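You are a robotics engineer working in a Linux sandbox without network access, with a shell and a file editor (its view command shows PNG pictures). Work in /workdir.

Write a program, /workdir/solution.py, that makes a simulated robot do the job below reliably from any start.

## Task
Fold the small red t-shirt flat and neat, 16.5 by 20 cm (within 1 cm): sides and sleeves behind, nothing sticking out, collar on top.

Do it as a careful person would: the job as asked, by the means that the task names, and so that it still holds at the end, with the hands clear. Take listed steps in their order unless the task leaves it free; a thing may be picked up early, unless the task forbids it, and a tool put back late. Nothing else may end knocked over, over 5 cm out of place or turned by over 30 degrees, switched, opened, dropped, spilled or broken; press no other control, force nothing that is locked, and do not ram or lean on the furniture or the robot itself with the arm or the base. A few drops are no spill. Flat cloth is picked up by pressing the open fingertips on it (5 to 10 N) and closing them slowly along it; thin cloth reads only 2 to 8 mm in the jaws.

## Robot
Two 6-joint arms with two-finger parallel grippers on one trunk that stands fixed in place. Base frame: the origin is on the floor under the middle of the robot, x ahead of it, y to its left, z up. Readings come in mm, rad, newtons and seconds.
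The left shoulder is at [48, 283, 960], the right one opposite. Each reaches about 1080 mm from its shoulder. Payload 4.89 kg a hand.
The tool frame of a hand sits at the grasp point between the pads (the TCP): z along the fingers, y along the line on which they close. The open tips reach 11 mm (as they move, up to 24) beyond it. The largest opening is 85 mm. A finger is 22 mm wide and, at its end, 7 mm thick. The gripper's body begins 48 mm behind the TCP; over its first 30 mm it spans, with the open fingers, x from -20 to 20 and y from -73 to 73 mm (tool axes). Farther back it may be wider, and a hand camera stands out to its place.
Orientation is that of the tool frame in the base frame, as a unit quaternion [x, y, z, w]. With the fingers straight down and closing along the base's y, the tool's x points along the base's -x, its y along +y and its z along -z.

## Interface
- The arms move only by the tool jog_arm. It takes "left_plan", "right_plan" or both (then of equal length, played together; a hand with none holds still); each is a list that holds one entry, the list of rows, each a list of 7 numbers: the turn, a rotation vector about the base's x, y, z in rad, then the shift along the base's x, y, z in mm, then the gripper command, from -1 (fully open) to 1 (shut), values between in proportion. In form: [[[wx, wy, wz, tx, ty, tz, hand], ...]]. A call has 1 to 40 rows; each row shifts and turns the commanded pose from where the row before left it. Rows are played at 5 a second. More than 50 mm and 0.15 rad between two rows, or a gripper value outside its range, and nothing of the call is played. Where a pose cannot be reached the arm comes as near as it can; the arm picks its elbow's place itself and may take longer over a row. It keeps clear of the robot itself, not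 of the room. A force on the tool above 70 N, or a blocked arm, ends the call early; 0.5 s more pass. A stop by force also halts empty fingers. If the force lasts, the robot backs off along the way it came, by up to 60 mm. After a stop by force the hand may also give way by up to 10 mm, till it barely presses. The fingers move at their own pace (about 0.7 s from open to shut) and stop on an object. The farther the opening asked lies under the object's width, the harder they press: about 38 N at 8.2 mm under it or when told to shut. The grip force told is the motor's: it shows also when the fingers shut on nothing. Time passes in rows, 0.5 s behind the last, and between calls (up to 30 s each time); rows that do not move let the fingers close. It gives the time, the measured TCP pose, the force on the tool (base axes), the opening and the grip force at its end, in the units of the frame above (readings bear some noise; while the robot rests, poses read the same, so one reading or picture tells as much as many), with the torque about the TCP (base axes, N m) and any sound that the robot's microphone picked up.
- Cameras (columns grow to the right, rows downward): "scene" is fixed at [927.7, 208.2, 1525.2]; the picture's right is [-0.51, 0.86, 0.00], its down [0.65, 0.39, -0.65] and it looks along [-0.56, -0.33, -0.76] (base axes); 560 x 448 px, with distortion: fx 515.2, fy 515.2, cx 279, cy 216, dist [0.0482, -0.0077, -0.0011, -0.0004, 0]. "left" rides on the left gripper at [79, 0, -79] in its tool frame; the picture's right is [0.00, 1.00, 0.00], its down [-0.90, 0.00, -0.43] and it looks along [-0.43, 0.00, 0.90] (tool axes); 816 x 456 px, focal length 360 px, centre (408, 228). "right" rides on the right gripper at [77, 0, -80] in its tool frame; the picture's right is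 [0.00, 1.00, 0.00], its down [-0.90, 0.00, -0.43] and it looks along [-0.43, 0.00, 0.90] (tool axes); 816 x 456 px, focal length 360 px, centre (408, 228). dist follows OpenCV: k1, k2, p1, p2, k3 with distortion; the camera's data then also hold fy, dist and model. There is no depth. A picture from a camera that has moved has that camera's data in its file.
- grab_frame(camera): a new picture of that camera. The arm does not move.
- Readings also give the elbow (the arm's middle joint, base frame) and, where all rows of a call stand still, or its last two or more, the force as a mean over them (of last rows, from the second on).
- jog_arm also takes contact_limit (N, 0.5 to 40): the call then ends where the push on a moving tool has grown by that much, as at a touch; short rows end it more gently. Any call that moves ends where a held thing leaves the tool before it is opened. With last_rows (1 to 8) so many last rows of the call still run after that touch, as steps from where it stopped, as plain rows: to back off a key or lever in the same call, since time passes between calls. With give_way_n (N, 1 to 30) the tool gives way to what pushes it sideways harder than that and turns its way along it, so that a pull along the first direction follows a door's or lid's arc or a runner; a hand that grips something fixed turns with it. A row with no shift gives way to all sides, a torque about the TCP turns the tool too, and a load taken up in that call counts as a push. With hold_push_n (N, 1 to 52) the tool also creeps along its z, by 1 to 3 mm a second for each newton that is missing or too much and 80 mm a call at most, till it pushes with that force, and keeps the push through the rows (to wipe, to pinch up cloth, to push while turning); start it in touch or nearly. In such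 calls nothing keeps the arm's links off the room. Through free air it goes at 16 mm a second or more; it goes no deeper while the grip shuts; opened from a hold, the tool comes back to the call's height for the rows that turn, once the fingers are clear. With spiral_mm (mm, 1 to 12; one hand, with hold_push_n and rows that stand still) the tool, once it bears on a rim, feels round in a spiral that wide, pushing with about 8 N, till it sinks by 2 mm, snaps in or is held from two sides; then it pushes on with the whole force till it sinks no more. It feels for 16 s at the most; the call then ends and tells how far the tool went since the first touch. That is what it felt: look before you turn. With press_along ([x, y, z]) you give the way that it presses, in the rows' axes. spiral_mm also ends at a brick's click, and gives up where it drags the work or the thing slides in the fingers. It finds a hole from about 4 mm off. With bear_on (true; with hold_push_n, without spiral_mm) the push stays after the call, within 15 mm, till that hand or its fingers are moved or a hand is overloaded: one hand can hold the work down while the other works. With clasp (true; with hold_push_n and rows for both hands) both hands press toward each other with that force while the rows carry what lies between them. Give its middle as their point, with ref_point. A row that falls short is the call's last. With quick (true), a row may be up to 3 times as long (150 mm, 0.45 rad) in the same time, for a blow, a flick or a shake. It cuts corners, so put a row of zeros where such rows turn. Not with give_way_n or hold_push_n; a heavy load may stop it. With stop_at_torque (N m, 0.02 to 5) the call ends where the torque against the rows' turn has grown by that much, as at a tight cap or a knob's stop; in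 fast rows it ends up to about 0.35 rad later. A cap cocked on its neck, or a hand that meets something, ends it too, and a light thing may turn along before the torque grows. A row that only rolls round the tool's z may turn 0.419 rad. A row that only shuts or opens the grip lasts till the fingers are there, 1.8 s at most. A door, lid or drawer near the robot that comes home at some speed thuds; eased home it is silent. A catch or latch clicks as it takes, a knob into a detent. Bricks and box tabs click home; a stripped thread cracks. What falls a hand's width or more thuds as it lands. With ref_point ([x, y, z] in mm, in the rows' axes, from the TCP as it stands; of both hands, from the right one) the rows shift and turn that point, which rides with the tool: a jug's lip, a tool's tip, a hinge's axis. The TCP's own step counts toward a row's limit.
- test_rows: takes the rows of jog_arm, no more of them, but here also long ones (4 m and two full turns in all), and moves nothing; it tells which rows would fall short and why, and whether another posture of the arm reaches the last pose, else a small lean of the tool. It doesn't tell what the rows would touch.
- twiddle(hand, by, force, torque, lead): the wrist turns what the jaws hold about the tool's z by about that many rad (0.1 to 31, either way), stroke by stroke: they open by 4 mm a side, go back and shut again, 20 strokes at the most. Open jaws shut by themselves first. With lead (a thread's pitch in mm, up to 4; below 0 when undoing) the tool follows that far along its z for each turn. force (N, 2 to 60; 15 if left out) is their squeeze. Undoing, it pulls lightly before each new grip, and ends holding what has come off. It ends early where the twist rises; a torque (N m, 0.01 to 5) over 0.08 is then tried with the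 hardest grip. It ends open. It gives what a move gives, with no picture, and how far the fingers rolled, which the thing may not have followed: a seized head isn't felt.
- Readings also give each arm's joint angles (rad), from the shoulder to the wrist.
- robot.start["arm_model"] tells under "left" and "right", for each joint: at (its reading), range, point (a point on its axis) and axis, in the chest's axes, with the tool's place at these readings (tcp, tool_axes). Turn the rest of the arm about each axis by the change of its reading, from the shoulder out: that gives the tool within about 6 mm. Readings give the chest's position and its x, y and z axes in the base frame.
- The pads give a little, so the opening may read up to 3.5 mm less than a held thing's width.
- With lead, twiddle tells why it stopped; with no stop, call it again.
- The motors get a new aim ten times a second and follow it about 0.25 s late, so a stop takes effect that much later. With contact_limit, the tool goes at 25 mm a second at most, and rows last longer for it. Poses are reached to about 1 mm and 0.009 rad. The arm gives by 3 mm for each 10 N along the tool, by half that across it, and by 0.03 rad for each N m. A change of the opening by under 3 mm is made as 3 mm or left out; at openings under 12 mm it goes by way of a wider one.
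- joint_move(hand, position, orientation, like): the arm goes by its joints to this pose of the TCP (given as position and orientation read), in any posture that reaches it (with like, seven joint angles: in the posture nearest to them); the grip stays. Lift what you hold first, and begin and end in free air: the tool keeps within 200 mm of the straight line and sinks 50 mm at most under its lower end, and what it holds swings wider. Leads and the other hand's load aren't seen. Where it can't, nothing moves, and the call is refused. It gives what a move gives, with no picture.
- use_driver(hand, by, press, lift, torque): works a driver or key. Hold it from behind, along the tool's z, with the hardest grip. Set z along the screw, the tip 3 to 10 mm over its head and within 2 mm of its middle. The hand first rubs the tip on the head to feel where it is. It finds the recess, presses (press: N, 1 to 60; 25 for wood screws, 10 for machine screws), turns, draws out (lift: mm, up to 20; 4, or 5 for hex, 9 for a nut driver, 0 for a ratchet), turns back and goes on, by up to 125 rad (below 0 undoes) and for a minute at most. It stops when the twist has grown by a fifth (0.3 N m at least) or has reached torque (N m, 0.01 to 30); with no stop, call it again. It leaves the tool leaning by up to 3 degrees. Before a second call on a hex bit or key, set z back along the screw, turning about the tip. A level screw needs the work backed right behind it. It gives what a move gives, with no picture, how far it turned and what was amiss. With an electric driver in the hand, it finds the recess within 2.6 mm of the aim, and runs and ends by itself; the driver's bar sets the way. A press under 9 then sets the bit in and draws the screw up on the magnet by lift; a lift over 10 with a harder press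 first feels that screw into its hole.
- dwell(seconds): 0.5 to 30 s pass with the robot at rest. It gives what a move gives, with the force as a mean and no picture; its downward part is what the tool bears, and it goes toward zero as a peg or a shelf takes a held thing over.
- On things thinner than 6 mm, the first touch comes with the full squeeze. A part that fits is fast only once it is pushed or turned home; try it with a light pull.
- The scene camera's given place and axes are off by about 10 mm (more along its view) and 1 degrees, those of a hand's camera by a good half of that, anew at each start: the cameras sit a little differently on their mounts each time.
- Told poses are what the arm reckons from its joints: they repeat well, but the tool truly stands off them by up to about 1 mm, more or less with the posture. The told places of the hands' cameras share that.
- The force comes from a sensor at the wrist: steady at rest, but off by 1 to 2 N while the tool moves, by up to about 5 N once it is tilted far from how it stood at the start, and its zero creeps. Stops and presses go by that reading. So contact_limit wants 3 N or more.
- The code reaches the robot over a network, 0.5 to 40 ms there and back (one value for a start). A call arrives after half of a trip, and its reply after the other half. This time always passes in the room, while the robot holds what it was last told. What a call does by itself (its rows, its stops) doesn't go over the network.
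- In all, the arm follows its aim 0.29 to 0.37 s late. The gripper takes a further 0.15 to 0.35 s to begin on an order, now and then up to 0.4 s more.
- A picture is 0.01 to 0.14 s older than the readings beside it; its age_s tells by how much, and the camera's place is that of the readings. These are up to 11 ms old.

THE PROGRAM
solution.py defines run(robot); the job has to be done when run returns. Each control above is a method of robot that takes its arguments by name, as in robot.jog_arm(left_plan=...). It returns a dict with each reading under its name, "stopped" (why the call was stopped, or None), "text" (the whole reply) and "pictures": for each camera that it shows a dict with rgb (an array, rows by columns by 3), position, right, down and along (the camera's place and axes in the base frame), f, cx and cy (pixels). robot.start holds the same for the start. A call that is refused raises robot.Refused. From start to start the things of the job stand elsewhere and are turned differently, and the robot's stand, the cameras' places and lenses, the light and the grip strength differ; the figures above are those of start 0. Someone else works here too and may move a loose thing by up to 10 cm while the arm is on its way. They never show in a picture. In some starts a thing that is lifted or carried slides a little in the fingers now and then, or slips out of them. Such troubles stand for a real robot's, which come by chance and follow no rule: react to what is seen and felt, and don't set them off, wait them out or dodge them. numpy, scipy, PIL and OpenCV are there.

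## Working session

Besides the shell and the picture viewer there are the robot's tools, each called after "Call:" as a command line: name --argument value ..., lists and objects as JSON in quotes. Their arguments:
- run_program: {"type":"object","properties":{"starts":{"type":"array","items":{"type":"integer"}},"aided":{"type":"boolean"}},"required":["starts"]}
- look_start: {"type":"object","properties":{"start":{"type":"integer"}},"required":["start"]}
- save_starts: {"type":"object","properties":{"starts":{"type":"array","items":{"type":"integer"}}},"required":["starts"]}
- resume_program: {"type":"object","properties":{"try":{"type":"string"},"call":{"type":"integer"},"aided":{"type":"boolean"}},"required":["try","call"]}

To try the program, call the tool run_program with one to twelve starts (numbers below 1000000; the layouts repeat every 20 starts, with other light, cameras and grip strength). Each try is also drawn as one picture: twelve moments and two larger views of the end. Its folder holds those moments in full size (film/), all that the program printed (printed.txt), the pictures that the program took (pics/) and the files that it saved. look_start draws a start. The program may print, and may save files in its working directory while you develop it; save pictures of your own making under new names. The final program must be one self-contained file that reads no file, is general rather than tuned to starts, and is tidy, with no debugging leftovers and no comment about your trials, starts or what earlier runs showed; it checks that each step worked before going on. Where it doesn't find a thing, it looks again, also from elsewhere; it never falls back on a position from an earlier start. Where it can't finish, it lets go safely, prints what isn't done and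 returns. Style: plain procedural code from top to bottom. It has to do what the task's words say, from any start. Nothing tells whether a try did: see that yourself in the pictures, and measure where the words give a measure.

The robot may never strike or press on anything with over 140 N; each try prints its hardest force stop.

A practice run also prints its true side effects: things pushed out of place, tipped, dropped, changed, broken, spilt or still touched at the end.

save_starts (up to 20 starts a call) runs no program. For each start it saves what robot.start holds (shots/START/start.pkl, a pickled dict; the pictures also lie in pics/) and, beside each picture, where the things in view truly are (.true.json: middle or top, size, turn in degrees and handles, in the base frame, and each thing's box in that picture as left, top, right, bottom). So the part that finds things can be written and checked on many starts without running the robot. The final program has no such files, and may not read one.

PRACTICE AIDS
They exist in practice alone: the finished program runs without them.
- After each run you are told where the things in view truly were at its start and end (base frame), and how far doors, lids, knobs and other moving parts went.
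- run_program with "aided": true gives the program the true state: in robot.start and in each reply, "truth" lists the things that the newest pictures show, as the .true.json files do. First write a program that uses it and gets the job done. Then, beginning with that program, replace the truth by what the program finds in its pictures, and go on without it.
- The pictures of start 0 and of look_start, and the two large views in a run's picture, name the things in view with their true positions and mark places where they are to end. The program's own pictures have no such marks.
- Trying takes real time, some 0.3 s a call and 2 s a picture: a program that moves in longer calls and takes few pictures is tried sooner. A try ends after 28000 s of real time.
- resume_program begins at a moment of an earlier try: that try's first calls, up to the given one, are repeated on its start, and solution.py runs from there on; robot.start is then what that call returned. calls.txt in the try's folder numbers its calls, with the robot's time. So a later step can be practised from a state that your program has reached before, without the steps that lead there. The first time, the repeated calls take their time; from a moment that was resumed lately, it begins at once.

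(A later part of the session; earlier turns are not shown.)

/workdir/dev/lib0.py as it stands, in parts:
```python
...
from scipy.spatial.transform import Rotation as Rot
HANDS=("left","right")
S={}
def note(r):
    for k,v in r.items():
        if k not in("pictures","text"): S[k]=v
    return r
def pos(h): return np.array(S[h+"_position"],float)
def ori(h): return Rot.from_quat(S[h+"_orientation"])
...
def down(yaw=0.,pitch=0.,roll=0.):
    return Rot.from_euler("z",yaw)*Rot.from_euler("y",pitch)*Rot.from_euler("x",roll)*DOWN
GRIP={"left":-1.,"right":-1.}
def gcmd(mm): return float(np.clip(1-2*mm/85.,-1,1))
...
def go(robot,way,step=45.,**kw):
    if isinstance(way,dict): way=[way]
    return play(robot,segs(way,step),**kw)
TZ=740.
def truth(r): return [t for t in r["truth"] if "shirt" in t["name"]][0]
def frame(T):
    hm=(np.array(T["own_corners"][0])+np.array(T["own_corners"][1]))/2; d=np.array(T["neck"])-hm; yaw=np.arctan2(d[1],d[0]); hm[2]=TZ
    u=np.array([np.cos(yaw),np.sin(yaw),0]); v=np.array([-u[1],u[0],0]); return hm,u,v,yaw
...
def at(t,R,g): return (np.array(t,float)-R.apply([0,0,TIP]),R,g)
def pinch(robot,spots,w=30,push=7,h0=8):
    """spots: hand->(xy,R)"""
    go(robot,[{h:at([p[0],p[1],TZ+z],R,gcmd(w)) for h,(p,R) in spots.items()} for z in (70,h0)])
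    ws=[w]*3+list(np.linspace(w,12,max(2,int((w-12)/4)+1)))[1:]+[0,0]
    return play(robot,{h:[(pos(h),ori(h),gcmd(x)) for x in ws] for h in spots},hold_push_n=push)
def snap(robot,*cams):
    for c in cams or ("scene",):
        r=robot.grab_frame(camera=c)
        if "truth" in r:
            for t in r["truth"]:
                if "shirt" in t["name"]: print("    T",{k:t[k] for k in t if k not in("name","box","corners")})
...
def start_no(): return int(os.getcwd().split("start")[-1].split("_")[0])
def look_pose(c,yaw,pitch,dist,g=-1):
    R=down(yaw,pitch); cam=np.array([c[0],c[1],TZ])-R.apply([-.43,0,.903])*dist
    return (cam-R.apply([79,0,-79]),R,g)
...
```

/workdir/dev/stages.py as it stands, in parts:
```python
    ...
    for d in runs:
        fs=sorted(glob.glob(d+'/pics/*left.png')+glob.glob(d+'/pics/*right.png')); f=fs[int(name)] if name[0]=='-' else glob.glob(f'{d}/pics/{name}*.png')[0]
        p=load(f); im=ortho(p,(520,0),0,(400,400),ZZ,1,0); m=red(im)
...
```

View /workdir/pics/t.png

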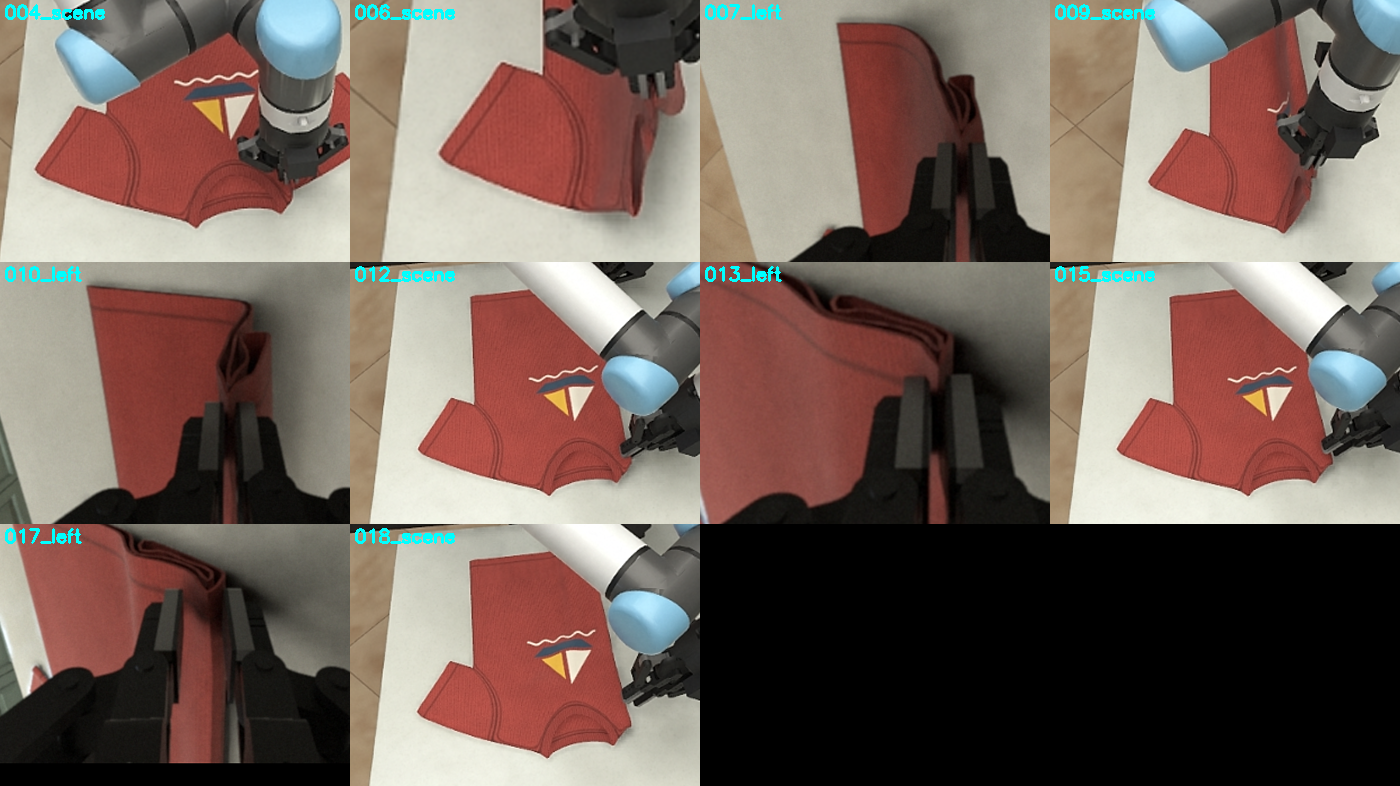

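View /workdir/pics/t2.png

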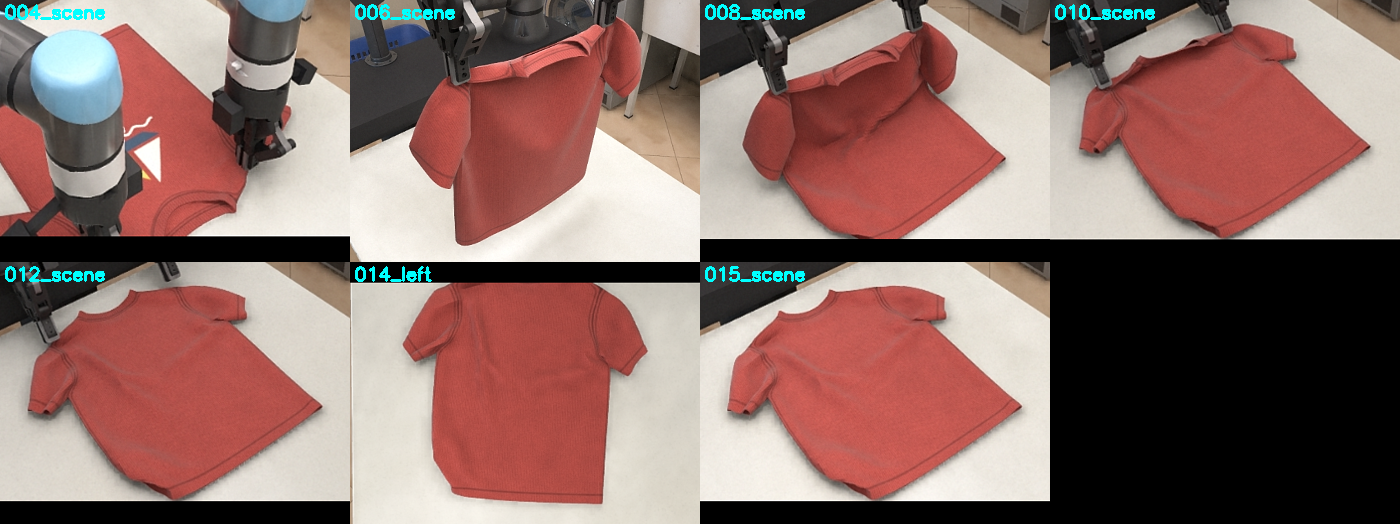

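View /workdir/pics/t3.png

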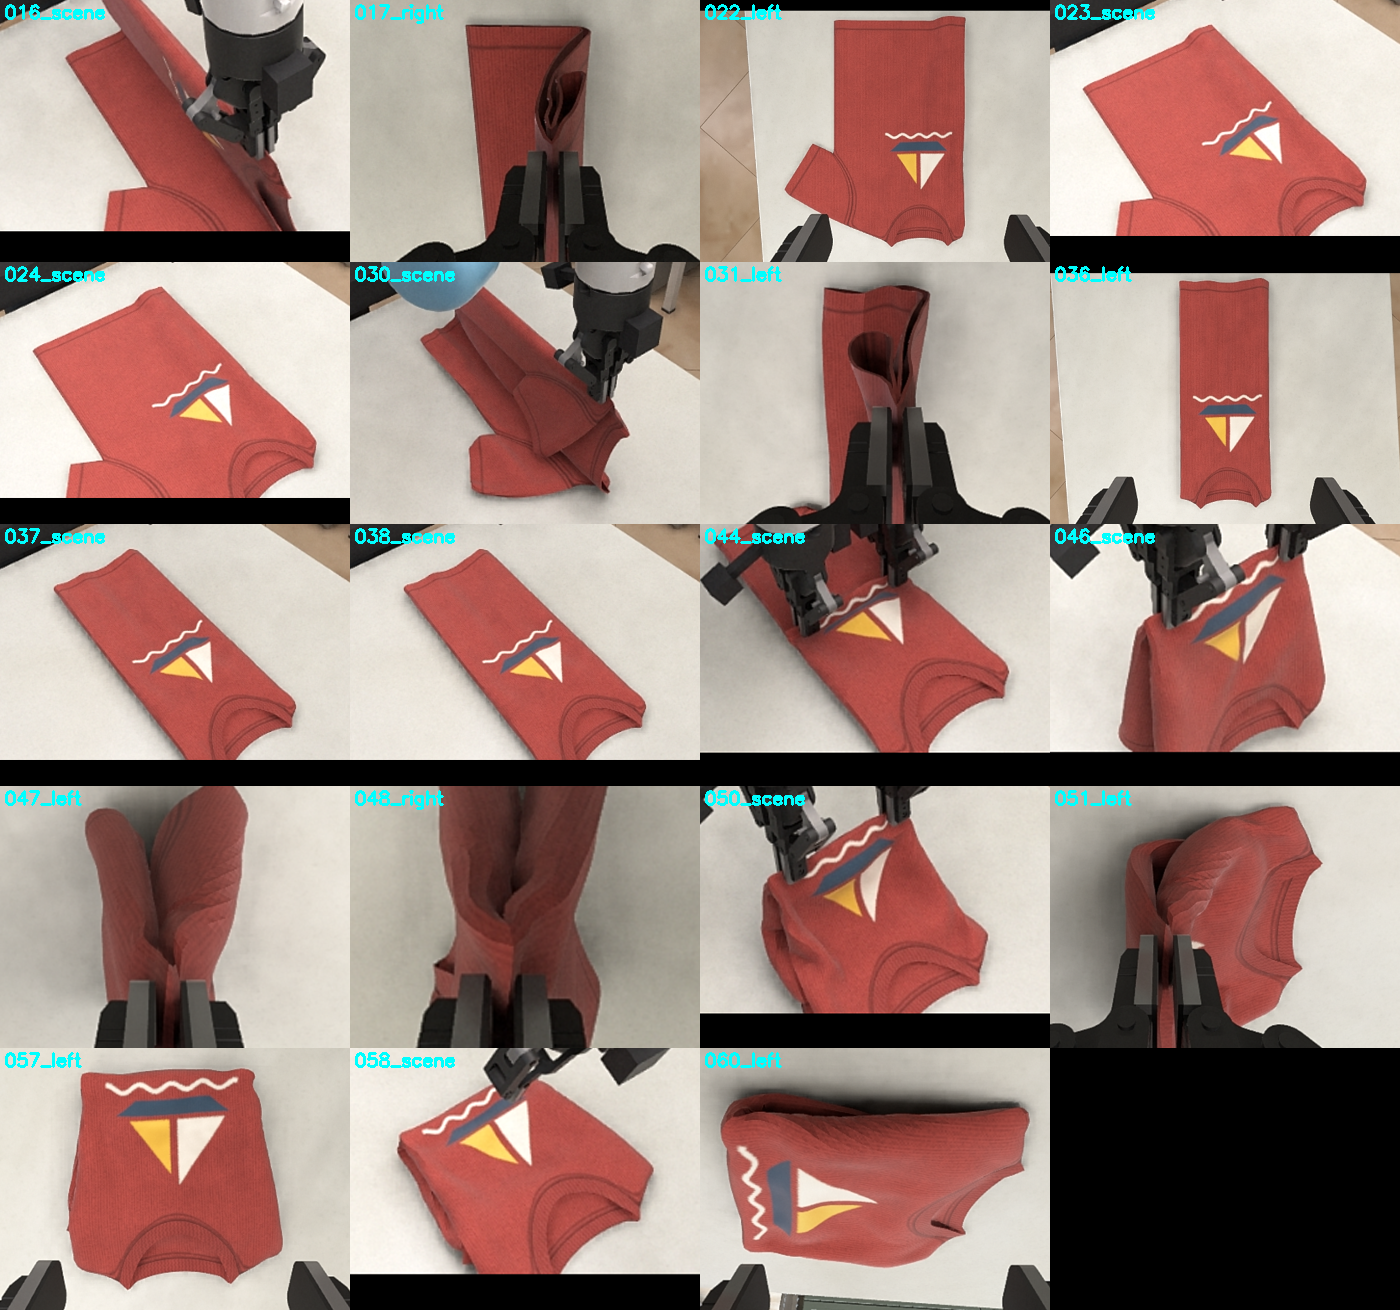

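```bash
cd /workdir; sed -i "s/f=fs\[int(name)\] if name\[0\]=='-' else glob.glob(f'{d}\/pics\/{name}\*.png')\[0\]/f=fs[int(name)]/" dev/stages.py; HY=110 C=6 python3 dev/stages.py "runs/006_*" -6 &&  OUT=pics/t2.png S=1.8 HX=125 HY=122 C=3 ZZ=760 python3 dev/stages.py "runs/006_*" -2 && python3 -c "
import cv2,numpy as np
a=cv2.imread('pics/t.png');b=cv2.imread('pics/t2.png');w=max(a.shape[1],b.shape[1])
cv2.imwrite('pics/t.png',np.vstack([np.pad(x,((0,0),(0,w-x.shape[1]),(0,0))) for x in(a,b)]))"; for s in 2 8 6 13 15 9; do echo $s; grep hold_push runs/006_start$s/printed.txt | cut -c1-210; done; grep -B1 -A3 "" runs/006_start8/printed.txt | grep "^    T" | uniq | cut -c1-220 | sed -n '2,8p'
```

```text
2
  jog 9 {'hold_push_n': 7} clock 25.9 real 124.2 stopped None {'left': ([618.6, 44.4, 766.2], [0.2, 0.2, 6.8], 3.6), 'right': ([286.4, 36.0, 766.0], [0.9, 0.7, 7.0], 3.9)}
  jog 9 {'hold_push_n': 7} clock 50.4 real 86.8 stopped None {'left': ([289.6, -113.9, 766.5], [1.0, -0.8, 6.4], 4.4), 'right': ([621.5, -103.9, 766.1], [-1.4, -0.2, 7.6], 3.9)}
  jog 11 {'hold_push_n': 7} clock 76.6 real 175.6 stopped None {'left': ([452.9, 35.7, 768.5], [-1.4, -1.0, 7.4], 6.5), 'right': ([455.9, -79.9, 769.1], [-1.2, 2.0, 6.5], 6.0)}
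8
  jog 9 {'hold_push_n': 7} clock 28.5 real 115.3 stopped None {'left': ([652.5, 57.7, 766.5], [0.0, -1.6, 6.3], 3.0), 'right': ([321.4, 79.6, 766.1], [0.6, 0.1, 7.2], 4.2)}
  jog 9 {'hold_push_n': 7} clock 54.0 real 109.6 stopped None {'left': ([310.4, -71.2, 766.4], [0.6, 0.7, 6.8], 3.4), 'right': ([642.5, -91.1, 765.9], [-1.5, -0.6, 7.0], 4.2)}
  jog 11 {'hold_push_n': 7} clock 79.6 real 128.1 stopped None {'left': ([489.6, 62.7, 768.5], [0.9, -0.8, 6.8], 6.8), 'right': ([482.4, -52.8, 768.5], [-0.2, 1.1, 7.6], 6.1)}
6
  jog 9 {'hold_push_n': 7} clock 27.3 real 119.5 stopped None {'left': ([640.4, 80.5, 766.1], [0.0, -0.6, 6.6], 3.9), 'right': ([309.4, 105.0, 766.5], [1.3, 0.0, 5.4], 3.9)}
  jog 9 {'hold_push_n': 7} clock 51.0 real 79.9 stopped None {'left': ([297.0, -44.8, 766.3], [-0.9, 1.5, 8.6], 4.3), 'right': ([629.5, -70.3, 766.4], [0.8, 0.8, 6.5], 3.9)}
  jog 11 {'hold_push_n': 7} clock 76.8 real 160.2 stopped None {'left': ([477.5, 86.7, 768.0], [-1.4, 0.5, 5.5], 6.6), 'right': ([468.4, -28.1, 769.2], [1.2, 0.9, 7.3], 6.6)}
13
  jog 7 {'hold_push_n': 7} clock 24.9 real 102.8 stopped None {'left': ([603.2, 74.3, 766.0], [-1.1, 1.0, 6.9], 3.9), 'right': ([273.9, 40.7, 766.8], [-1.1, -1.4, 8.3], 3.7)}
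  jog 7 {'hold_push_n': 7} clock 51.0 real 87.4 stopped None {'left': ([287.2, -109.2, 766.6], [-0.1, -0.2, 7.3], 4.8), 'right': ([618.1, -74.9, 766.5], [0.2, -0.9, 6.8], 3.9)}
  jog 9 {'hold_push_n': 7} clock 78.3 real 173.8 stopped None {'left': ([444.6, 51.0, 769.3], [0.5, 0.5, 7.2], 5.3), 'right': ([455.8, -63.8, 768.9], [-0.5, -0.4, 7.5], 6.0)}
15
  jog 12 {'hold_push_n': 7} clock 30.4 real 147.0 stopped None {'left': ([619.8, 41.2, 766.1], [-2.4, 0.8, 6.7], 4.3), 'right': ([289.4, 76.1, 766.5], [1.1, -0.5, 7.0], 4.7)}
  jog 12 {'hold_push_n': 7} clock 65.9 real 173.0 stopped None {'left': ([275.7, -72.6, 766.5], [0.0, -0.1, 7.5], 4.3), 'right': ([606.4, -102.2, 766.3], [-0.1, -0.7, 8.1], 4.0)}
  jog 13 {'hold_push_n': 7} clock 94.5 real 183.7 stopped None {'left': ([458.0, 47.4, 768.4], [-0.9, 0.5, 7.4], 7.1), 'right': ([447.4, -67.6, 768.2], [-1.2, -1.0, 7.6], 6.8)}
9
  jog 9 {'hold_push_n': 7} clock 26.0 real 129.9 stopped None {'left': ([619.4, 29.6, 766.4], [0.3, 0.2, 7.8], 3.5), 'right': ([289.1, -1.3, 766.5], [-0.2, 1.4, 6.0], 4.4)}
  jog 9 {'hold_push_n': 7} clock 50.8 real 101.3 stopped None {'left': ([301.2, -152.2, 766.3], [-0.1, 1.5, 6.7], 4.0), 'right': ([631.8, -118.5, 766.3], [1.4, 0.5, 6.5], 4.0)}
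  jog 11 {'hold_push_n': 7} clock 76.0 real 127.9 stopped None {'left': ([455.6, 11.9, 768.2], [-1.2, -0.9, 6.9], 3.5), 'right': ([467.1, -102.9, 768.5], [0.1, 1.8, 7.2], 7.3)}
    T {'centre': [495.0, -97.0, 801.0], 'top_z': 895.0, 'own_corners': [[291.0, -63.0, 828.0], [287.0, -137.0, 742.0], [587.0, -238.0, 742.0], [598.0, -54.0, 754.0]], 'lies_open': 0.36, 'neck': [675.0, -89.0, 816.0]}
    T {'centre': [495.0, -97.0, 801.0], 'top_z': 895.0, 'own_corners': [[291.0, -62.0, 829.0], [287.0, -137.0, 742.0], [587.0, -238.0, 742.0], [598.0, -54.0, 754.0]], 'lies_open': 0.36, 'neck': [675.0, -89.0, 816.0]}
    T {'centre': [499.0, -30.0, 745.0], 'top_z': 760.0, 'own_corners': [[302.0, 52.0, 742.0], [287.0, -137.0, 742.0], [587.0, -237.0, 742.0], [591.0, -54.0, 741.0]], 'lies_open': 0.78, 'neck': [678.0, -11.0, 742.0]}
    T {'centre': [503.0, 58.0, 801.0], 'top_z': 894.0, 'own_corners': [[303.0, 48.0, 742.0], [300.0, 71.0, 832.0], [602.0, 29.0, 752.0], [587.0, -61.0, 741.0]], 'lies_open': 0.29, 'neck': [681.0, 54.0, 805.0]}
    T {'centre': [500.0, -2.0, 748.0], 'top_z': 763.0, 'own_corners': [[302.0, 45.0, 742.0], [296.0, -11.0, 741.0], [599.0, 26.0, 745.0], [586.0, -63.0, 741.0]], 'lies_open': 0.5, 'neck': [675.0, -7.0, 742.0]}
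    T {'centre': [497.0, 0.0, 748.0], 'top_z': 763.0, 'own_corners': [[315.0, 45.0, 742.0], [310.0, -12.0, 742.0], [584.0, 28.0, 745.0], [575.0, -62.0, 741.0]], 'lies_open': 0.47, 'neck': [661.0, -2.0, 742.0]}
    T {'centre': [675.0, -11.0, 853.0], 'top_z': 949.0, 'own_corners': [[662.0, 22.0, 756.0], [664.0, -65.0, 758.0], [689.0, 20.0, 810.0], [666.0, -31.0, 796.0]], 'lies_open': 0.12, 'neck': [705.0, -8.0, 760.0]}
```

View /workdir/pics/t.png

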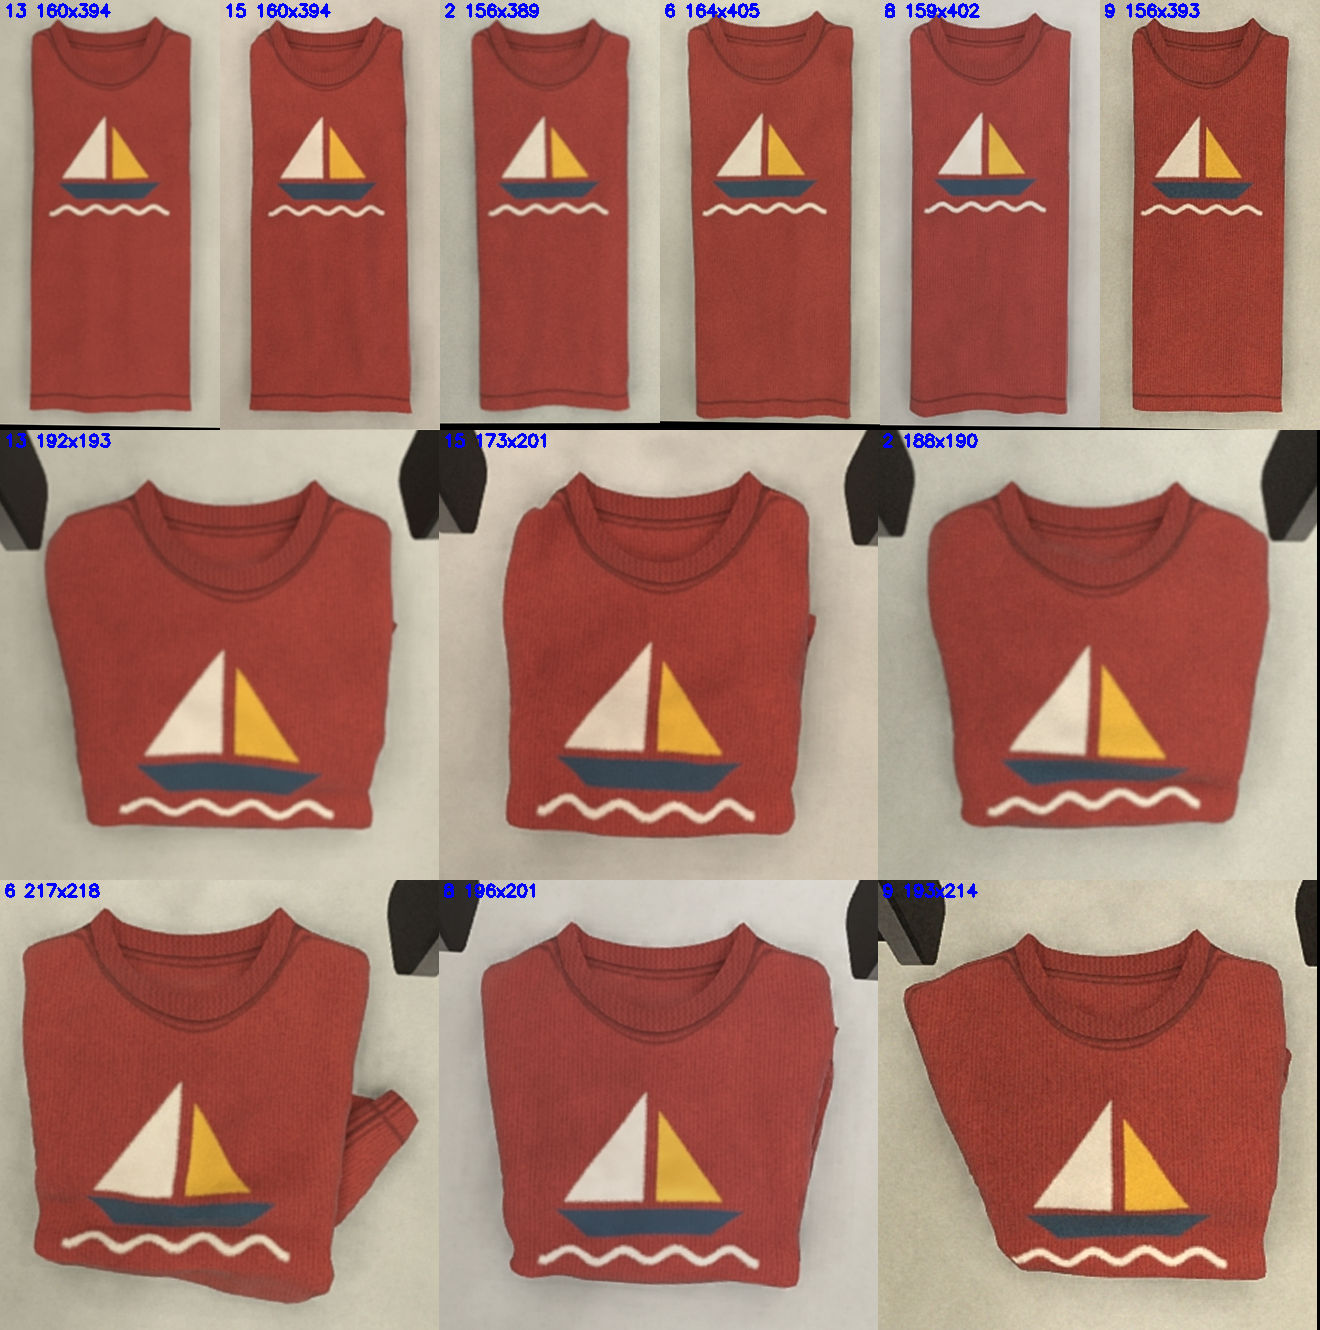

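```bash
cd /workdir; grep jog runs/006_start15/printed.txt | cut -c1-60 | sed -n '5,14p'
python3 - <<'EOF'
s=open('dev/lib0.py').read()
s=s.replace('HANDS=("left","right")\n','HANDS=("left","right")\ndef print(*a):\n    with open("log.txt","a") as f: f.write(" ".join(str(x) for x in a)+"\\n")\n',1)
open('dev/lib0.py','w').write(s)
EOF
cat > dev/e5.py <<'EOF'
VAR={2:dict(vv=120,w=34,ws=40,H=190),8:dict(vv=135,w=34,ws=40,H=190),6:dict(vv=100,w=34,ws=40,H=190),13:dict(vv=120,w=26,ws=32,H=190),15:dict(vv=135,w=44,ws=50,H=180),9:dict(vv=82,w=34,ws=40,H=190),
     5:dict(vv=120,w=34,ws=46,H=175),16:dict(vv=135,w=26,ws=46,H=200)}
PARK={"left":([450,400,1000],down(),-1),"right":([450,-400,1000],down(),-1)}
def view(robot,c,yaw,d=420):
    go(robot,[{h:([*pos(h)[:2],max(pos(h)[2],880)],ori(h),GRIP[h]) for h in HANDS},{"left":(pos("left")+[0,60,150],down(yaw),-1),"right":PARK["right"]},{"left":look_pose(c+[40,0,0],yaw,.44,d),"right":PARK["right"]}])
    snap(robot,"left","scene"); 
def side(robot,hm,u,v,yaw,s,V,drag):
    near,far=("right","left") if s>0 else ("left","right")
    P={near:hm+u*215+v*85*s,far:hm+u*355+v*85*s}; E={near:-u*1,far:u*1}; t=.5; w=V["ws"]
    RR={near:down(yaw),far:down(yaw+np.pi*s*-1*.999)}
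    RR={near:down(yaw),far:down(yaw)}
    go(robot,{h:at(P[h]+E[h]*60+Z*200,RR[h],gcmd(w)) for h in HANDS})
    pinch(robot,{h:(P[h],RR[h]) for h in HANDS},w=w,h0=6)
    W=lambda dv,z,roll,g=1:{h:at(P[h]+E[h]+v*dv*s+Z*z,Rot.from_rotvec(-u*roll*s)*RR[h],g) for h in HANDS}
    k=w/2-3
    go(robot,[W(-k,35,0),W(-45,95,0),W(-95,140,0),W(-155,152-k*.5,0)],step=25); snap(robot,"scene",near)
    go(robot,[W(-125,130,0),W(-k+drag-25,38,t*.8),W(-k+drag,14,t)],step=20)
    out=v*s*np.sin(t)+Z*np.cos(t)
    go(robot,[W(-k+drag,14,t,gcmd(22))]*3+[{h:(p+out*40,R,g) for h,(p,R,g) in W(-k+drag,14,t,gcmd(22)).items()}],step=15)
    go(robot,[{h:(pos(h)+Z*60,ori(h),GRIP[h]) for h in HANDS},{h:(pos(h)+Z*100+E[h]*60,RR[h],GRIP[h]) for h in HANDS}])
def run(robot):
    V=VAR[start_no()%20]; print(V,time.time())
    r=note(robot.start); T=truth(r); hm,u,v,yaw=frame(T); c=hm+u*280
    P={"left":hm+u*193+v*V["vv"],"right":hm+u*193-v*V["vv"]}; RR={h:down(yaw+(np.pi/2 if h=="right" else -np.pi/2)) for h in HANDS}; t=.5; w=V["w"]; k=w/2-3
    go(robot,[{"left":at(P["left"]+v*50+Z*200,RR["left"],gcmd(w)),"right":at(P["right"]-v*50+Z*200,RR["right"],gcmd(w))}])
    pinch(robot,{h:(P[h],RR[h]) for h in HANDS},w=w,h0=2)
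    E={"left":v*2,"right":-v*2}; H=V["H"]
    def W(du,z,pitch,g=1): return {h:at(P[h]+E[h]+u*du+Z*z,Rot.from_rotvec(-v*pitch)*RR[h],g) for h in HANDS}
    go(robot,[W(k,35,0),W(90,120,0),W(H-10,H,0)],step=25); snap(robot,"scene","left")
    go(robot,[W(H-40,H-25,0),W(90,100,t*.4)],step=20); snap(robot,"scene")
    go(robot,[W(k+15,35,t*.8),W(k-12,10,t)],step=20)
    out=-u*np.sin(t)+Z*np.cos(t)
    go(robot,[W(k-12,10,t,gcmd(18))]*3+[{h:(p+out*40,R,g) for h,(p,R,g) in W(k-12,10,t,gcmd(18)).items()}],step=15)
    view(robot,c,yaw)
    T=truth(robot.grab_frame(camera="scene")); hm=np.array([*T["neck"][:2],TZ])-u*385
    side(robot,hm,u,v,yaw,1,V,5); view(robot,c,yaw)
    T=truth(robot.grab_frame(camera="scene")); hm=np.array([*T["neck"][:2],TZ])-u*385
    side(robot,hm,u,v,yaw,-1,V,0); view(robot,hm+u*260,yaw,300)
    go(robot,{"left":look_pose(hm+u*295,yaw-1.3,-.5,260)}); snap(robot,"left")
    print(time.time())
EOF
cat dev/lib0.py dev/e5.py > solution.py
```

```text
  jog 12 {} clock 18.5 real 4.4 stopped None {'left': ([619.
  jog 5 {} clock 20.3 real 5.8 stopped None {'left': ([619.8
  jog 12 {'hold_push_n': 7} clock 30.4 real 147.0 stopped No
  jog 11 {} clock 34.1 real 43.0 stopped None {'left': ([606
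  jog 12 {} clock 38.1 real 46.1 stopped None {'left': ([621
  jog 6 {} clock 40.0 real 18.7 stopped None {'left': ([623.
  jog 19 {} clock 45.3 real 6.7 stopped None {'left': ([536.
  jog 8 {} clock 48.5 real 3.5 stopped None {'left': ([275.2
  jog 5 {} clock 51.1 real 13.0 stopped None {'left': ([275.
  jog 12 {'hold_push_n': 7} clock 65.9 real 173.0 stopped No
```

Call:
run_program --starts '[2,8,6,13,15,9,5,16]' --aided true

```text
start 2: the program ran to its end; ended at 67 s after 41 calls; force stops 0; side effects: none; picture: runs/007_start2/film.png
truly, at the start (base frame, mm): small red t-shirt middle [473.0, -41.0, 742.0], its own corners (two of the hem, then the upper outer ends) [[264.0, 104.0, 742.0], [272.0, -197.0, 742.0], [580.0, -268.0, 743.0], [567.0, 192.0, 743.0]], the middle of its top edge [653.0, -36.0, 742.0], 100% lying open; yellow gumdrop middle [950.0, -185.0, 750.0], turned 0.0 degrees; red gumdrop middle [1005.0, -185.0, 750.0], turned 0.0 degrees; gingerbread side middle [1010.0, -108.0, 775.0], turned 0.0 degrees; gingerbread side middle [1010.0, -63.0, 775.0], turned 0.0 degrees; door gable middle [1010.0, -19.0, 792.0], turned 0.0 degrees; wall rack middle [1010.0, -40.0, 747.0], turned 0.0 degrees
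truly, at the end (base frame, mm): small red t-shirt middle [536.0, -36.0, 746.0], its own corners (two of the hem, then the upper outer ends) [[612.0, 112.0, 742.0], [624.0, -177.0, 742.0], [559.0, -208.0, 741.0], [544.0, 153.0, 741.0]], the middle of its top edge [638.0, -30.0, 743.0], 54% lying open

start 8: the program ran to its end; ended at 67 s after 41 calls; force stops 0; side effects: none; picture: runs/007_start8/film.png
truly, at the start (base frame, mm): small red t-shirt middle [500.0, -15.0, 742.0], its own corners (two of the hem, then the upper outer ends) [[305.0, 149.0, 742.0], [286.0, -151.0, 742.0], [586.0, -251.0, 743.0], [615.0, 209.0, 743.0]], the middle of its top edge [680.0, -26.0, 742.0], 100% lying open
truly, at the end (base frame, mm): small red t-shirt middle [565.0, -17.0, 746.0], its own corners (two of the hem, then the upper outer ends) [[658.0, 125.0, 742.0], [618.0, -147.0, 742.0], [567.0, -192.0, 741.0], [594.0, 154.0, 741.0]], the middle of its top edge [666.0, -24.0, 744.0], 55% lying open

start 6: the program ran to its end; ended at 66 s after 41 calls; force stops 0; side effects: none; picture: runs/007_start6/film.png
truly, at the start (base frame, mm): small red t-shirt middle [487.0, 9.0, 742.0], its own corners (two of the hem, then the upper outer ends) [[294.0, 175.0, 742.0], [271.0, -125.0, 742.0], [570.0, -228.0, 743.0], [605.0, 231.0, 743.0]], the middle of its top edge [666.0, -4.0, 742.0], 100% lying open; yellow gumdrop middle [950.0, -185.0, 750.0], turned 0.0 degrees; red gumdrop middle [1005.0, -185.0, 750.0], turned 0.0 degrees
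truly, at the end (base frame, mm): small red t-shirt middle [550.0, 5.0, 746.0], its own corners (two of the hem, then the upper outer ends) [[641.0, 149.0, 742.0], [629.0, -136.0, 742.0], [564.0, -159.0, 741.0], [586.0, 188.0, 741.0]], the middle of its top edge [653.0, 2.0, 743.0], 54% lying open

start 13: the program ran to its end; ended at 67 s after 41 calls; force stops 0; side effects: none; picture: runs/007_start13/film.png
truly, at the start (base frame, mm): small red t-shirt middle [465.0, -23.0, 742.0], its own corners (two of the hem, then the upper outer ends) [[246.0, 107.0, 742.0], [276.0, -193.0, 743.0], [588.0, -241.0, 743.0], [542.0, 217.0, 743.0]], the middle of its top edge [644.0, -4.0, 742.0], 100% lying open
truly, at the end (base frame, mm): small red t-shirt middle [531.0, -14.0, 747.0], its own corners (two of the hem, then the upper outer ends) [[586.0, 138.0, 742.0], [610.0, -138.0, 742.0], [565.0, -175.0, 741.0], [546.0, 186.0, 744.0]], the middle of its top edge [633.0, -1.0, 744.0], 53% lying open

start 15: the program ran to its end; ended at 71 s after 41 calls; force stops 0; side effects: none; picture: runs/007_start15/film.png
truly, at the start (base frame, mm): small red t-shirt middle [465.0, -25.0, 742.0], its own corners (two of the hem, then the upper outer ends) [[276.0, 146.0, 742.0], [246.0, -154.0, 742.0], [542.0, -264.0, 743.0], [588.0, 194.0, 743.0]], the middle of its top edge [644.0, -43.0, 742.0], 100% lying open
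truly, at the end (base frame, mm): small red t-shirt middle [532.0, -30.0, 748.0], its own corners (two of the hem, then the upper outer ends) [[618.0, 108.0, 742.0], [568.0, -171.0, 746.0], [521.0, -202.0, 741.0], [572.0, 145.0, 741.0]], the middle of its top edge [632.0, -41.0, 742.0], 53% lying open

start 9: the program ran to its end; ended at 64 s after 41 calls; force stops 0; side effects: none; picture: runs/007_start9/film.png
truly, at the start (base frame, mm): small red t-shirt middle [480.0, -66.0, 742.0], its own corners (two of the hem, then the upper outer ends) [[262.0, 65.0, 742.0], [290.0, -234.0, 742.0], [602.0, -285.0, 743.0], [559.0, 173.0, 743.0]], the middle of its top edge [659.0, -49.0, 742.0], 100% lying open
truly, at the end (base frame, mm): small red t-shirt middle [546.0, -61.0, 749.0], its own corners (two of the hem, then the upper outer ends) [[592.0, 64.0, 746.0], [644.0, -138.0, 742.0], [579.0, -202.0, 741.0], [543.0, 102.0, 741.0]], the middle of its top edge [642.0, -56.0, 745.0], 50% lying open

start 5: the program ran to its end; ended at 67 s after 41 calls; force stops 0; side effects: none; picture: runs/007_start5/film.png
truly, at the start (base frame, mm): small red t-shirt middle [496.0, 41.0, 742.0], its own corners (two of the hem, then the upper outer ends) [[277.0, 171.0, 742.0], [307.0, -129.0, 742.0], [619.0, -178.0, 743.0], [573.0, 280.0, 743.0]], the middle of its top edge [675.0, 59.0, 742.0], 100% lying open
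truly, at the end (base frame, mm): small red t-shirt middle [557.0, 49.0, 747.0], its own corners (two of the hem, then the upper outer ends) [[590.0, 204.0, 742.0], [619.0, -91.0, 742.0], [581.0, -122.0, 741.0], [556.0, 220.0, 741.0]], the middle of its top edge [656.0, 56.0, 742.0], 54% lying open

start 16: the program ran to its end; ended at 62 s after 41 calls; force stops 0; side effects: none; picture: runs/007_start16/film.png
truly, at the start (base frame, mm): small red t-shirt middle [444.0, 24.0, 742.0], its own corners (two of the hem, then the upper outer ends) [[224.0, 152.0, 742.0], [257.0, -148.0, 743.0], [569.0, -193.0, 743.0], [519.0, 264.0, 743.0]], the middle of its top edge [623.0, 44.0, 742.0], 100% lying open; window gable middle [1010.0, 77.0, 792.0], turned 0.0 degrees
truly, at the end (base frame, mm): small red t-shirt middle [512.0, 28.0, 747.0], its own corners (two of the hem, then the upper outer ends) [[548.0, 161.0, 749.0], [591.0, -90.0, 741.0], [540.0, -141.0, 741.0], [514.0, 194.0, 741.0]], the middle of its top edge [612.0, 40.0, 746.0], 54% lying open
```

```bash
cd /workdir; grep -h '!!' runs/007*/log.txt | cut -c1-200| sort | uniq -c | sort -rn | head -5; grep -v "^    T" runs/007_start2/log.txt | cut -c1-200 | sed -n '9,22p'; HX=130 HY=225 S=0.78 C=4 python3 dev/stages.py "runs/007_*" -6
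```

```text
     31      !! ['stops so far: 1']
     11      !! ['stops so far: 2']
      5      !! ['left hand out of reach, approached as far as the arm can: row 3 (row 3: the arm would meet the other arm; short by 25.0 mm and 0.0 rad)', 'right hand out of reach, approached as far as the a
      4      !! ['stops so far: 3']
      3      !! ['left hand out of reach, approached as far as the arm can: row 3 (row 3: the arm would meet the other arm; short by 13.0 mm and 0.0 rad)', 'right hand out of reach, approached as far as the a
  jog 22 {} clock 28.0 real 4.2 stopped None {'left': ([623.9, -38.6, 1055.3], [-1.6, 0.0, -0.1], 85.3), 'right': ([449.6, -399.7, 999.7], [-0.3, 0.2, 0.2], 85.3)}
  jog 11 {} clock 31.2 real 2.7 stopped None {'left': ([665.7, 55.6, 963.9], [-0.6, -0.1, -0.1], 39.5), 'right': ([405.4, 49.8, 964.9], [-1.0, 0.0, -0.2], 40.3)}
  jog 6 {} clock 32.5 real 1.4 stopped None {'left': ([629.0, 55.0, 882.8], [0.2, 0.0, -0.1], 39.5), 'right': ([446.1, 49.1, 877.5], [-0.6, 0.4, 0.1], 40.3)}
     !! ['left hand out of reach, approached as far as the arm can: row 3 (row 3: the arm would meet the other arm; short by 18.0 mm and 0.0 rad)', 'right hand out of reach, approached as far as the a
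  jog 12 {'hold_push_n': 7} clock 37.0 real 4.7 stopped None {'left': ([628.5, 54.8, 835.2], [-0.2, 0.0, 0.3], 0.0), 'right': ([446.0, 49.7, 833.8], [-0.1, 0.7, 1.1], 0.0)}
  jog 11 {} clock 37.8 real 2.1 stopped None {'left': ([628.6, 54.8, 835.1], [0.0, 0.1, 0.4], 0.0), 'right': ([456.0, 41.7, 816.3], [-0.6, 0.1, 0.2], 0.0)}
     !! ['left hand out of reach, approached as far as the arm can: row 1 (row 1: the arm would meet the other arm; short by 23.0 mm and 0.0 rad)']
  jog 17 {} clock 40.1 real 3.2 stopped None {'left': ([613.8, -43.9, 882.4], [1.3, 0.0, 0.8], 0.0), 'right': ([466.0, -60.4, 884.1], [-2.0, 1.4, -0.7], 0.0)}
     !! ['left hand out of reach, approached as far as the arm can: row 7 (row 7: the arm would meet the other arm; short by 10.0 mm and 0.0 rad)']
  jog 16 {} clock 41.5 real 1.4 stopped None {'left': ([612.6, -16.6, 853.2], [3.9, -1.3, 0.3], 22.1), 'right': ([465.8, -36.9, 861.9], [-4.0, 1.8, -0.4], 22.1)}
     !! ['right hand out of reach, approached as far as the arm can: row 3 (row 3: the arm would meet the other arm; short by 8.0 mm and 0.017 rad)']
  jog 4 {} clock 43.1 real 1.4 stopped None {'left': ([671.4, -15.6, 952.6], [-0.3, 0.5, 0.2], 22.1), 'right': ([405.4, -39.4, 961.9], [-0.1, -0.3, -0.5], 22.1)}
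  jog 14 {} clock 46.5 real 3.8 stopped None {'left': ([624.2, -37.1, 1055.9], [-0.8, -0.1, -0.3], 85.3), 'right': ([450.8, -400.6, 999.8], [-0.6, -0.2, 0.7], 85.3)}
  jog 9 {} clock 50.0 real 2.3 stopped None {'left': ([410.0, -121.2, 963.5], [-0.1, 0.3, 0.4], 40.0), 'right': ([670.6, -114.5, 963.7], [-1.3, 0.2, -0.3], 40.0)}
```

View /workdir/pics/t.png

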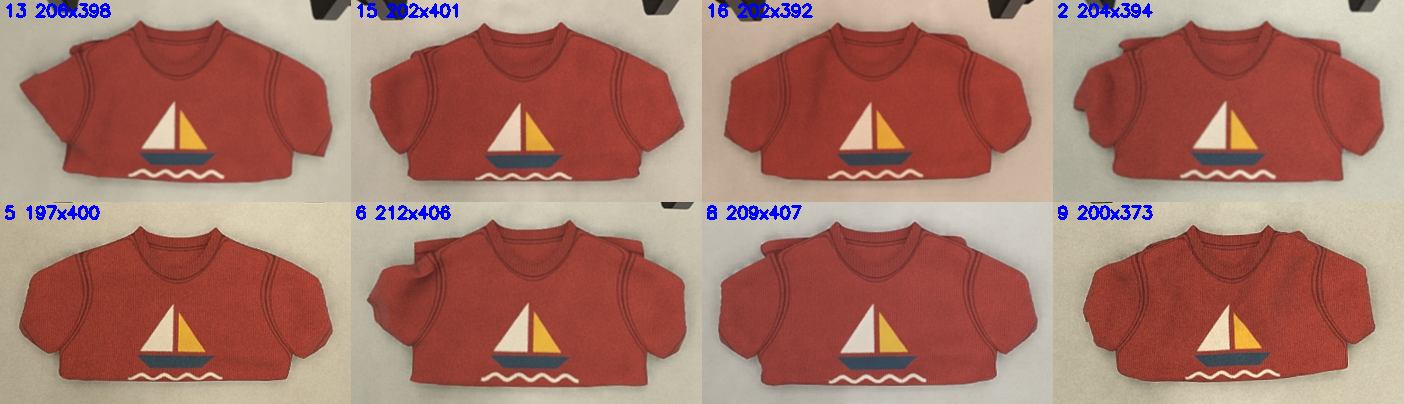

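```bash
cd /workdir; cat > dev/e6.py <<'EOF'
def ok(robot,way,yaws):
    rows={}
    for h in way[0]:
        p,R=pos(h),ori(h); rr=[]
        for w in way:
            q,Q,g=w[h]; rr.append([*map(float,(Q*R.inv()).as_rotvec()),*map(float,np.array(q)-p),float(g)]); p,R=np.array(q,float),Q
        rows[h+"_plan"]=[rr]
    try: r=robot.test_rows(**rows); t=r["text"]
    except robot.Refused as e: return "REF "+str(e)[:60]
    if "every row" in t: return "ok"
    import re
    return ";".join(f"{m[0]}:{m[1][-10:]}:{m[2]}" for m in re.findall(r"\(row (\d+): ([^;]*); short by ([\d.]+)",t)[:1]) or t
def run(robot):
    note(robot.start)
    for c in ([560,0],[680,130],[680,-130]):
      for deg in (0,15,30,45,60,90):
        out=[]
        for lean in (0,.12,.24):
          for s in (1,-1):
            yaw=np.radians(deg); u=np.array([np.cos(yaw),np.sin(yaw),0]); v=np.array([-u[1],u[0],0]); C=np.array([*c,TZ])
            P={"right":C-u*68+v*82*s,"left":C+u*68+v*82*s}; sg={"right":-1,"left":1}
            RR={"right":Rot.from_rotvec(-v*lean)*down(yaw),"left":Rot.from_rotvec(v*lean)*down(yaw-np.pi)}
            W=lambda dv,z,roll,e=0:{h:at(P[h]+sg[h]*u*e+v*dv*s+Z*z,Rot.from_rotvec(-u*roll*s)*RR[h],0) for h in HANDS}
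            first={"left":([550,300,1000],down((yaw-np.pi)/2),0),"right":([450,-300,1000],down(yaw/2),0)}
            out.append(ok(robot,[first,W(0,200,0,100),W(0,3,0),W(-155,150,0),W(-15,12,.4),W(0,60,.4)],0))
        print(c,deg,out)
EOF
cat dev/lib0.py dev/e6.py > solution.py
```

```text
(no output)
```

Call:
run_program --starts '[0]'

```text
start 0: the program ran to its end; ended at 1 s after 108 calls; force stops 0; side effects: none; picture: runs/008_start0/film.png
truly, at the start (base frame, mm): small red t-shirt middle [567.0, 31.0, 742.0], its own corners (two of the hem, then the upper outer ends) [[333.0, 132.0, 742.0], [401.0, -162.0, 742.0], [717.0, -171.0, 743.0], [613.0, 278.0, 743.0]], the middle of its top edge [742.0, 71.0, 742.0], 100% lying open
truly, at the end (base frame, mm): small red t-shirt middle [567.0, 31.0, 742.0], its own corners (two of the hem, then the upper outer ends) [[333.0, 132.0, 742.0], [401.0, -162.0, 742.0], [717.0, -171.0, 743.0], [613.0, 278.0, 743.0]], the middle of its top edge [742.0, 71.0, 742.0], 100% lying open
```

```bash
cd /workdir; cat runs/008_start0/log.txt
```

```text
[560, 0] 0 ['3: other arm:57.0', '3: other arm:12.0', 'ok', 'ok', 'ok', '2: shoulder):3.0']
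[560, 0] 15 ['3: other arm:12.0', '4: other arm:35.0', 'ok', 'ok', 'ok', 'ok']
[560, 0] 30 ['ok', 'ok', 'ok', 'ok', 'ok', 'ok']
[560, 0] 45 ['ok', 'ok', 'ok', 'ok', 'ok', 'ok']
[560, 0] 60 ['ok', 'ok', 'ok', 'ok', 'ok', 'ok']
[560, 0] 90 ['ok', 'ok', 'ok', 'ok', 'ok', 'ok']
[680, 130] 0 ['3: other arm:76.0', '3: other arm:57.0', '2: other arm:11.0', '2: shoulder):13.0', '2: other arm:44.0', '2: shoulder):43.0']
[680, 130] 15 ['3: other arm:65.0', '3: other arm:12.0', 'ok', '2: shoulder):6.0', '2: other arm:7.0', '2: shoulder):30.0']
[680, 130] 30 ['6: other arm:18.0', '4: other arm:15.0', 'ok', 'ok', 'ok', '2: shoulder):10.0']
[680, 130] 45 ['ok', 'ok', 'ok', 'ok', 'ok', 'ok']
[680, 130] 60 ['ok', 'ok', 'ok', 'ok', 'ok', 'ok']
[680, 130] 90 ['ok', '5: shoulder):8.0', 'ok', '6: shoulder):17.0', 'ok', 'ok']
[680, -130] 0 ['2: shoulder):28.0', '2: shoulder):133.0', '2: shoulder):58.0', '2: shoulder):156.0', '2: shoulder):84.0', '2: shoulder):175.0']
[680, -130] 15 ['4: shoulder):30.0', '2: shoulder):114.0', '2: shoulder):9.0', '2: shoulder):131.0', '2: shoulder):32.0', '2: shoulder):148.0']
[680, -130] 30 ['4: shoulder):20.0', '2: shoulder):85.0', '4: shoulder):34.0', '2: shoulder):98.0', '4: shoulder):53.0', '2: shoulder):110.0']
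[680, -130] 45 ['4: shoulder):4.0', '2: shoulder):49.0', '4: shoulder):10.0', '2: shoulder):56.0', '4: shoulder):17.0', '2: shoulder):62.0']
[680, -130] 60 ['ok', '2: shoulder):4.0', 'ok', '2: shoulder):5.0', 'ok', '2: shoulder):6.0']
[680, -130] 90 ['ok', '5: shoulder):8.0', 'ok', '6: shoulder):17.0', 'ok', 'ok']
```

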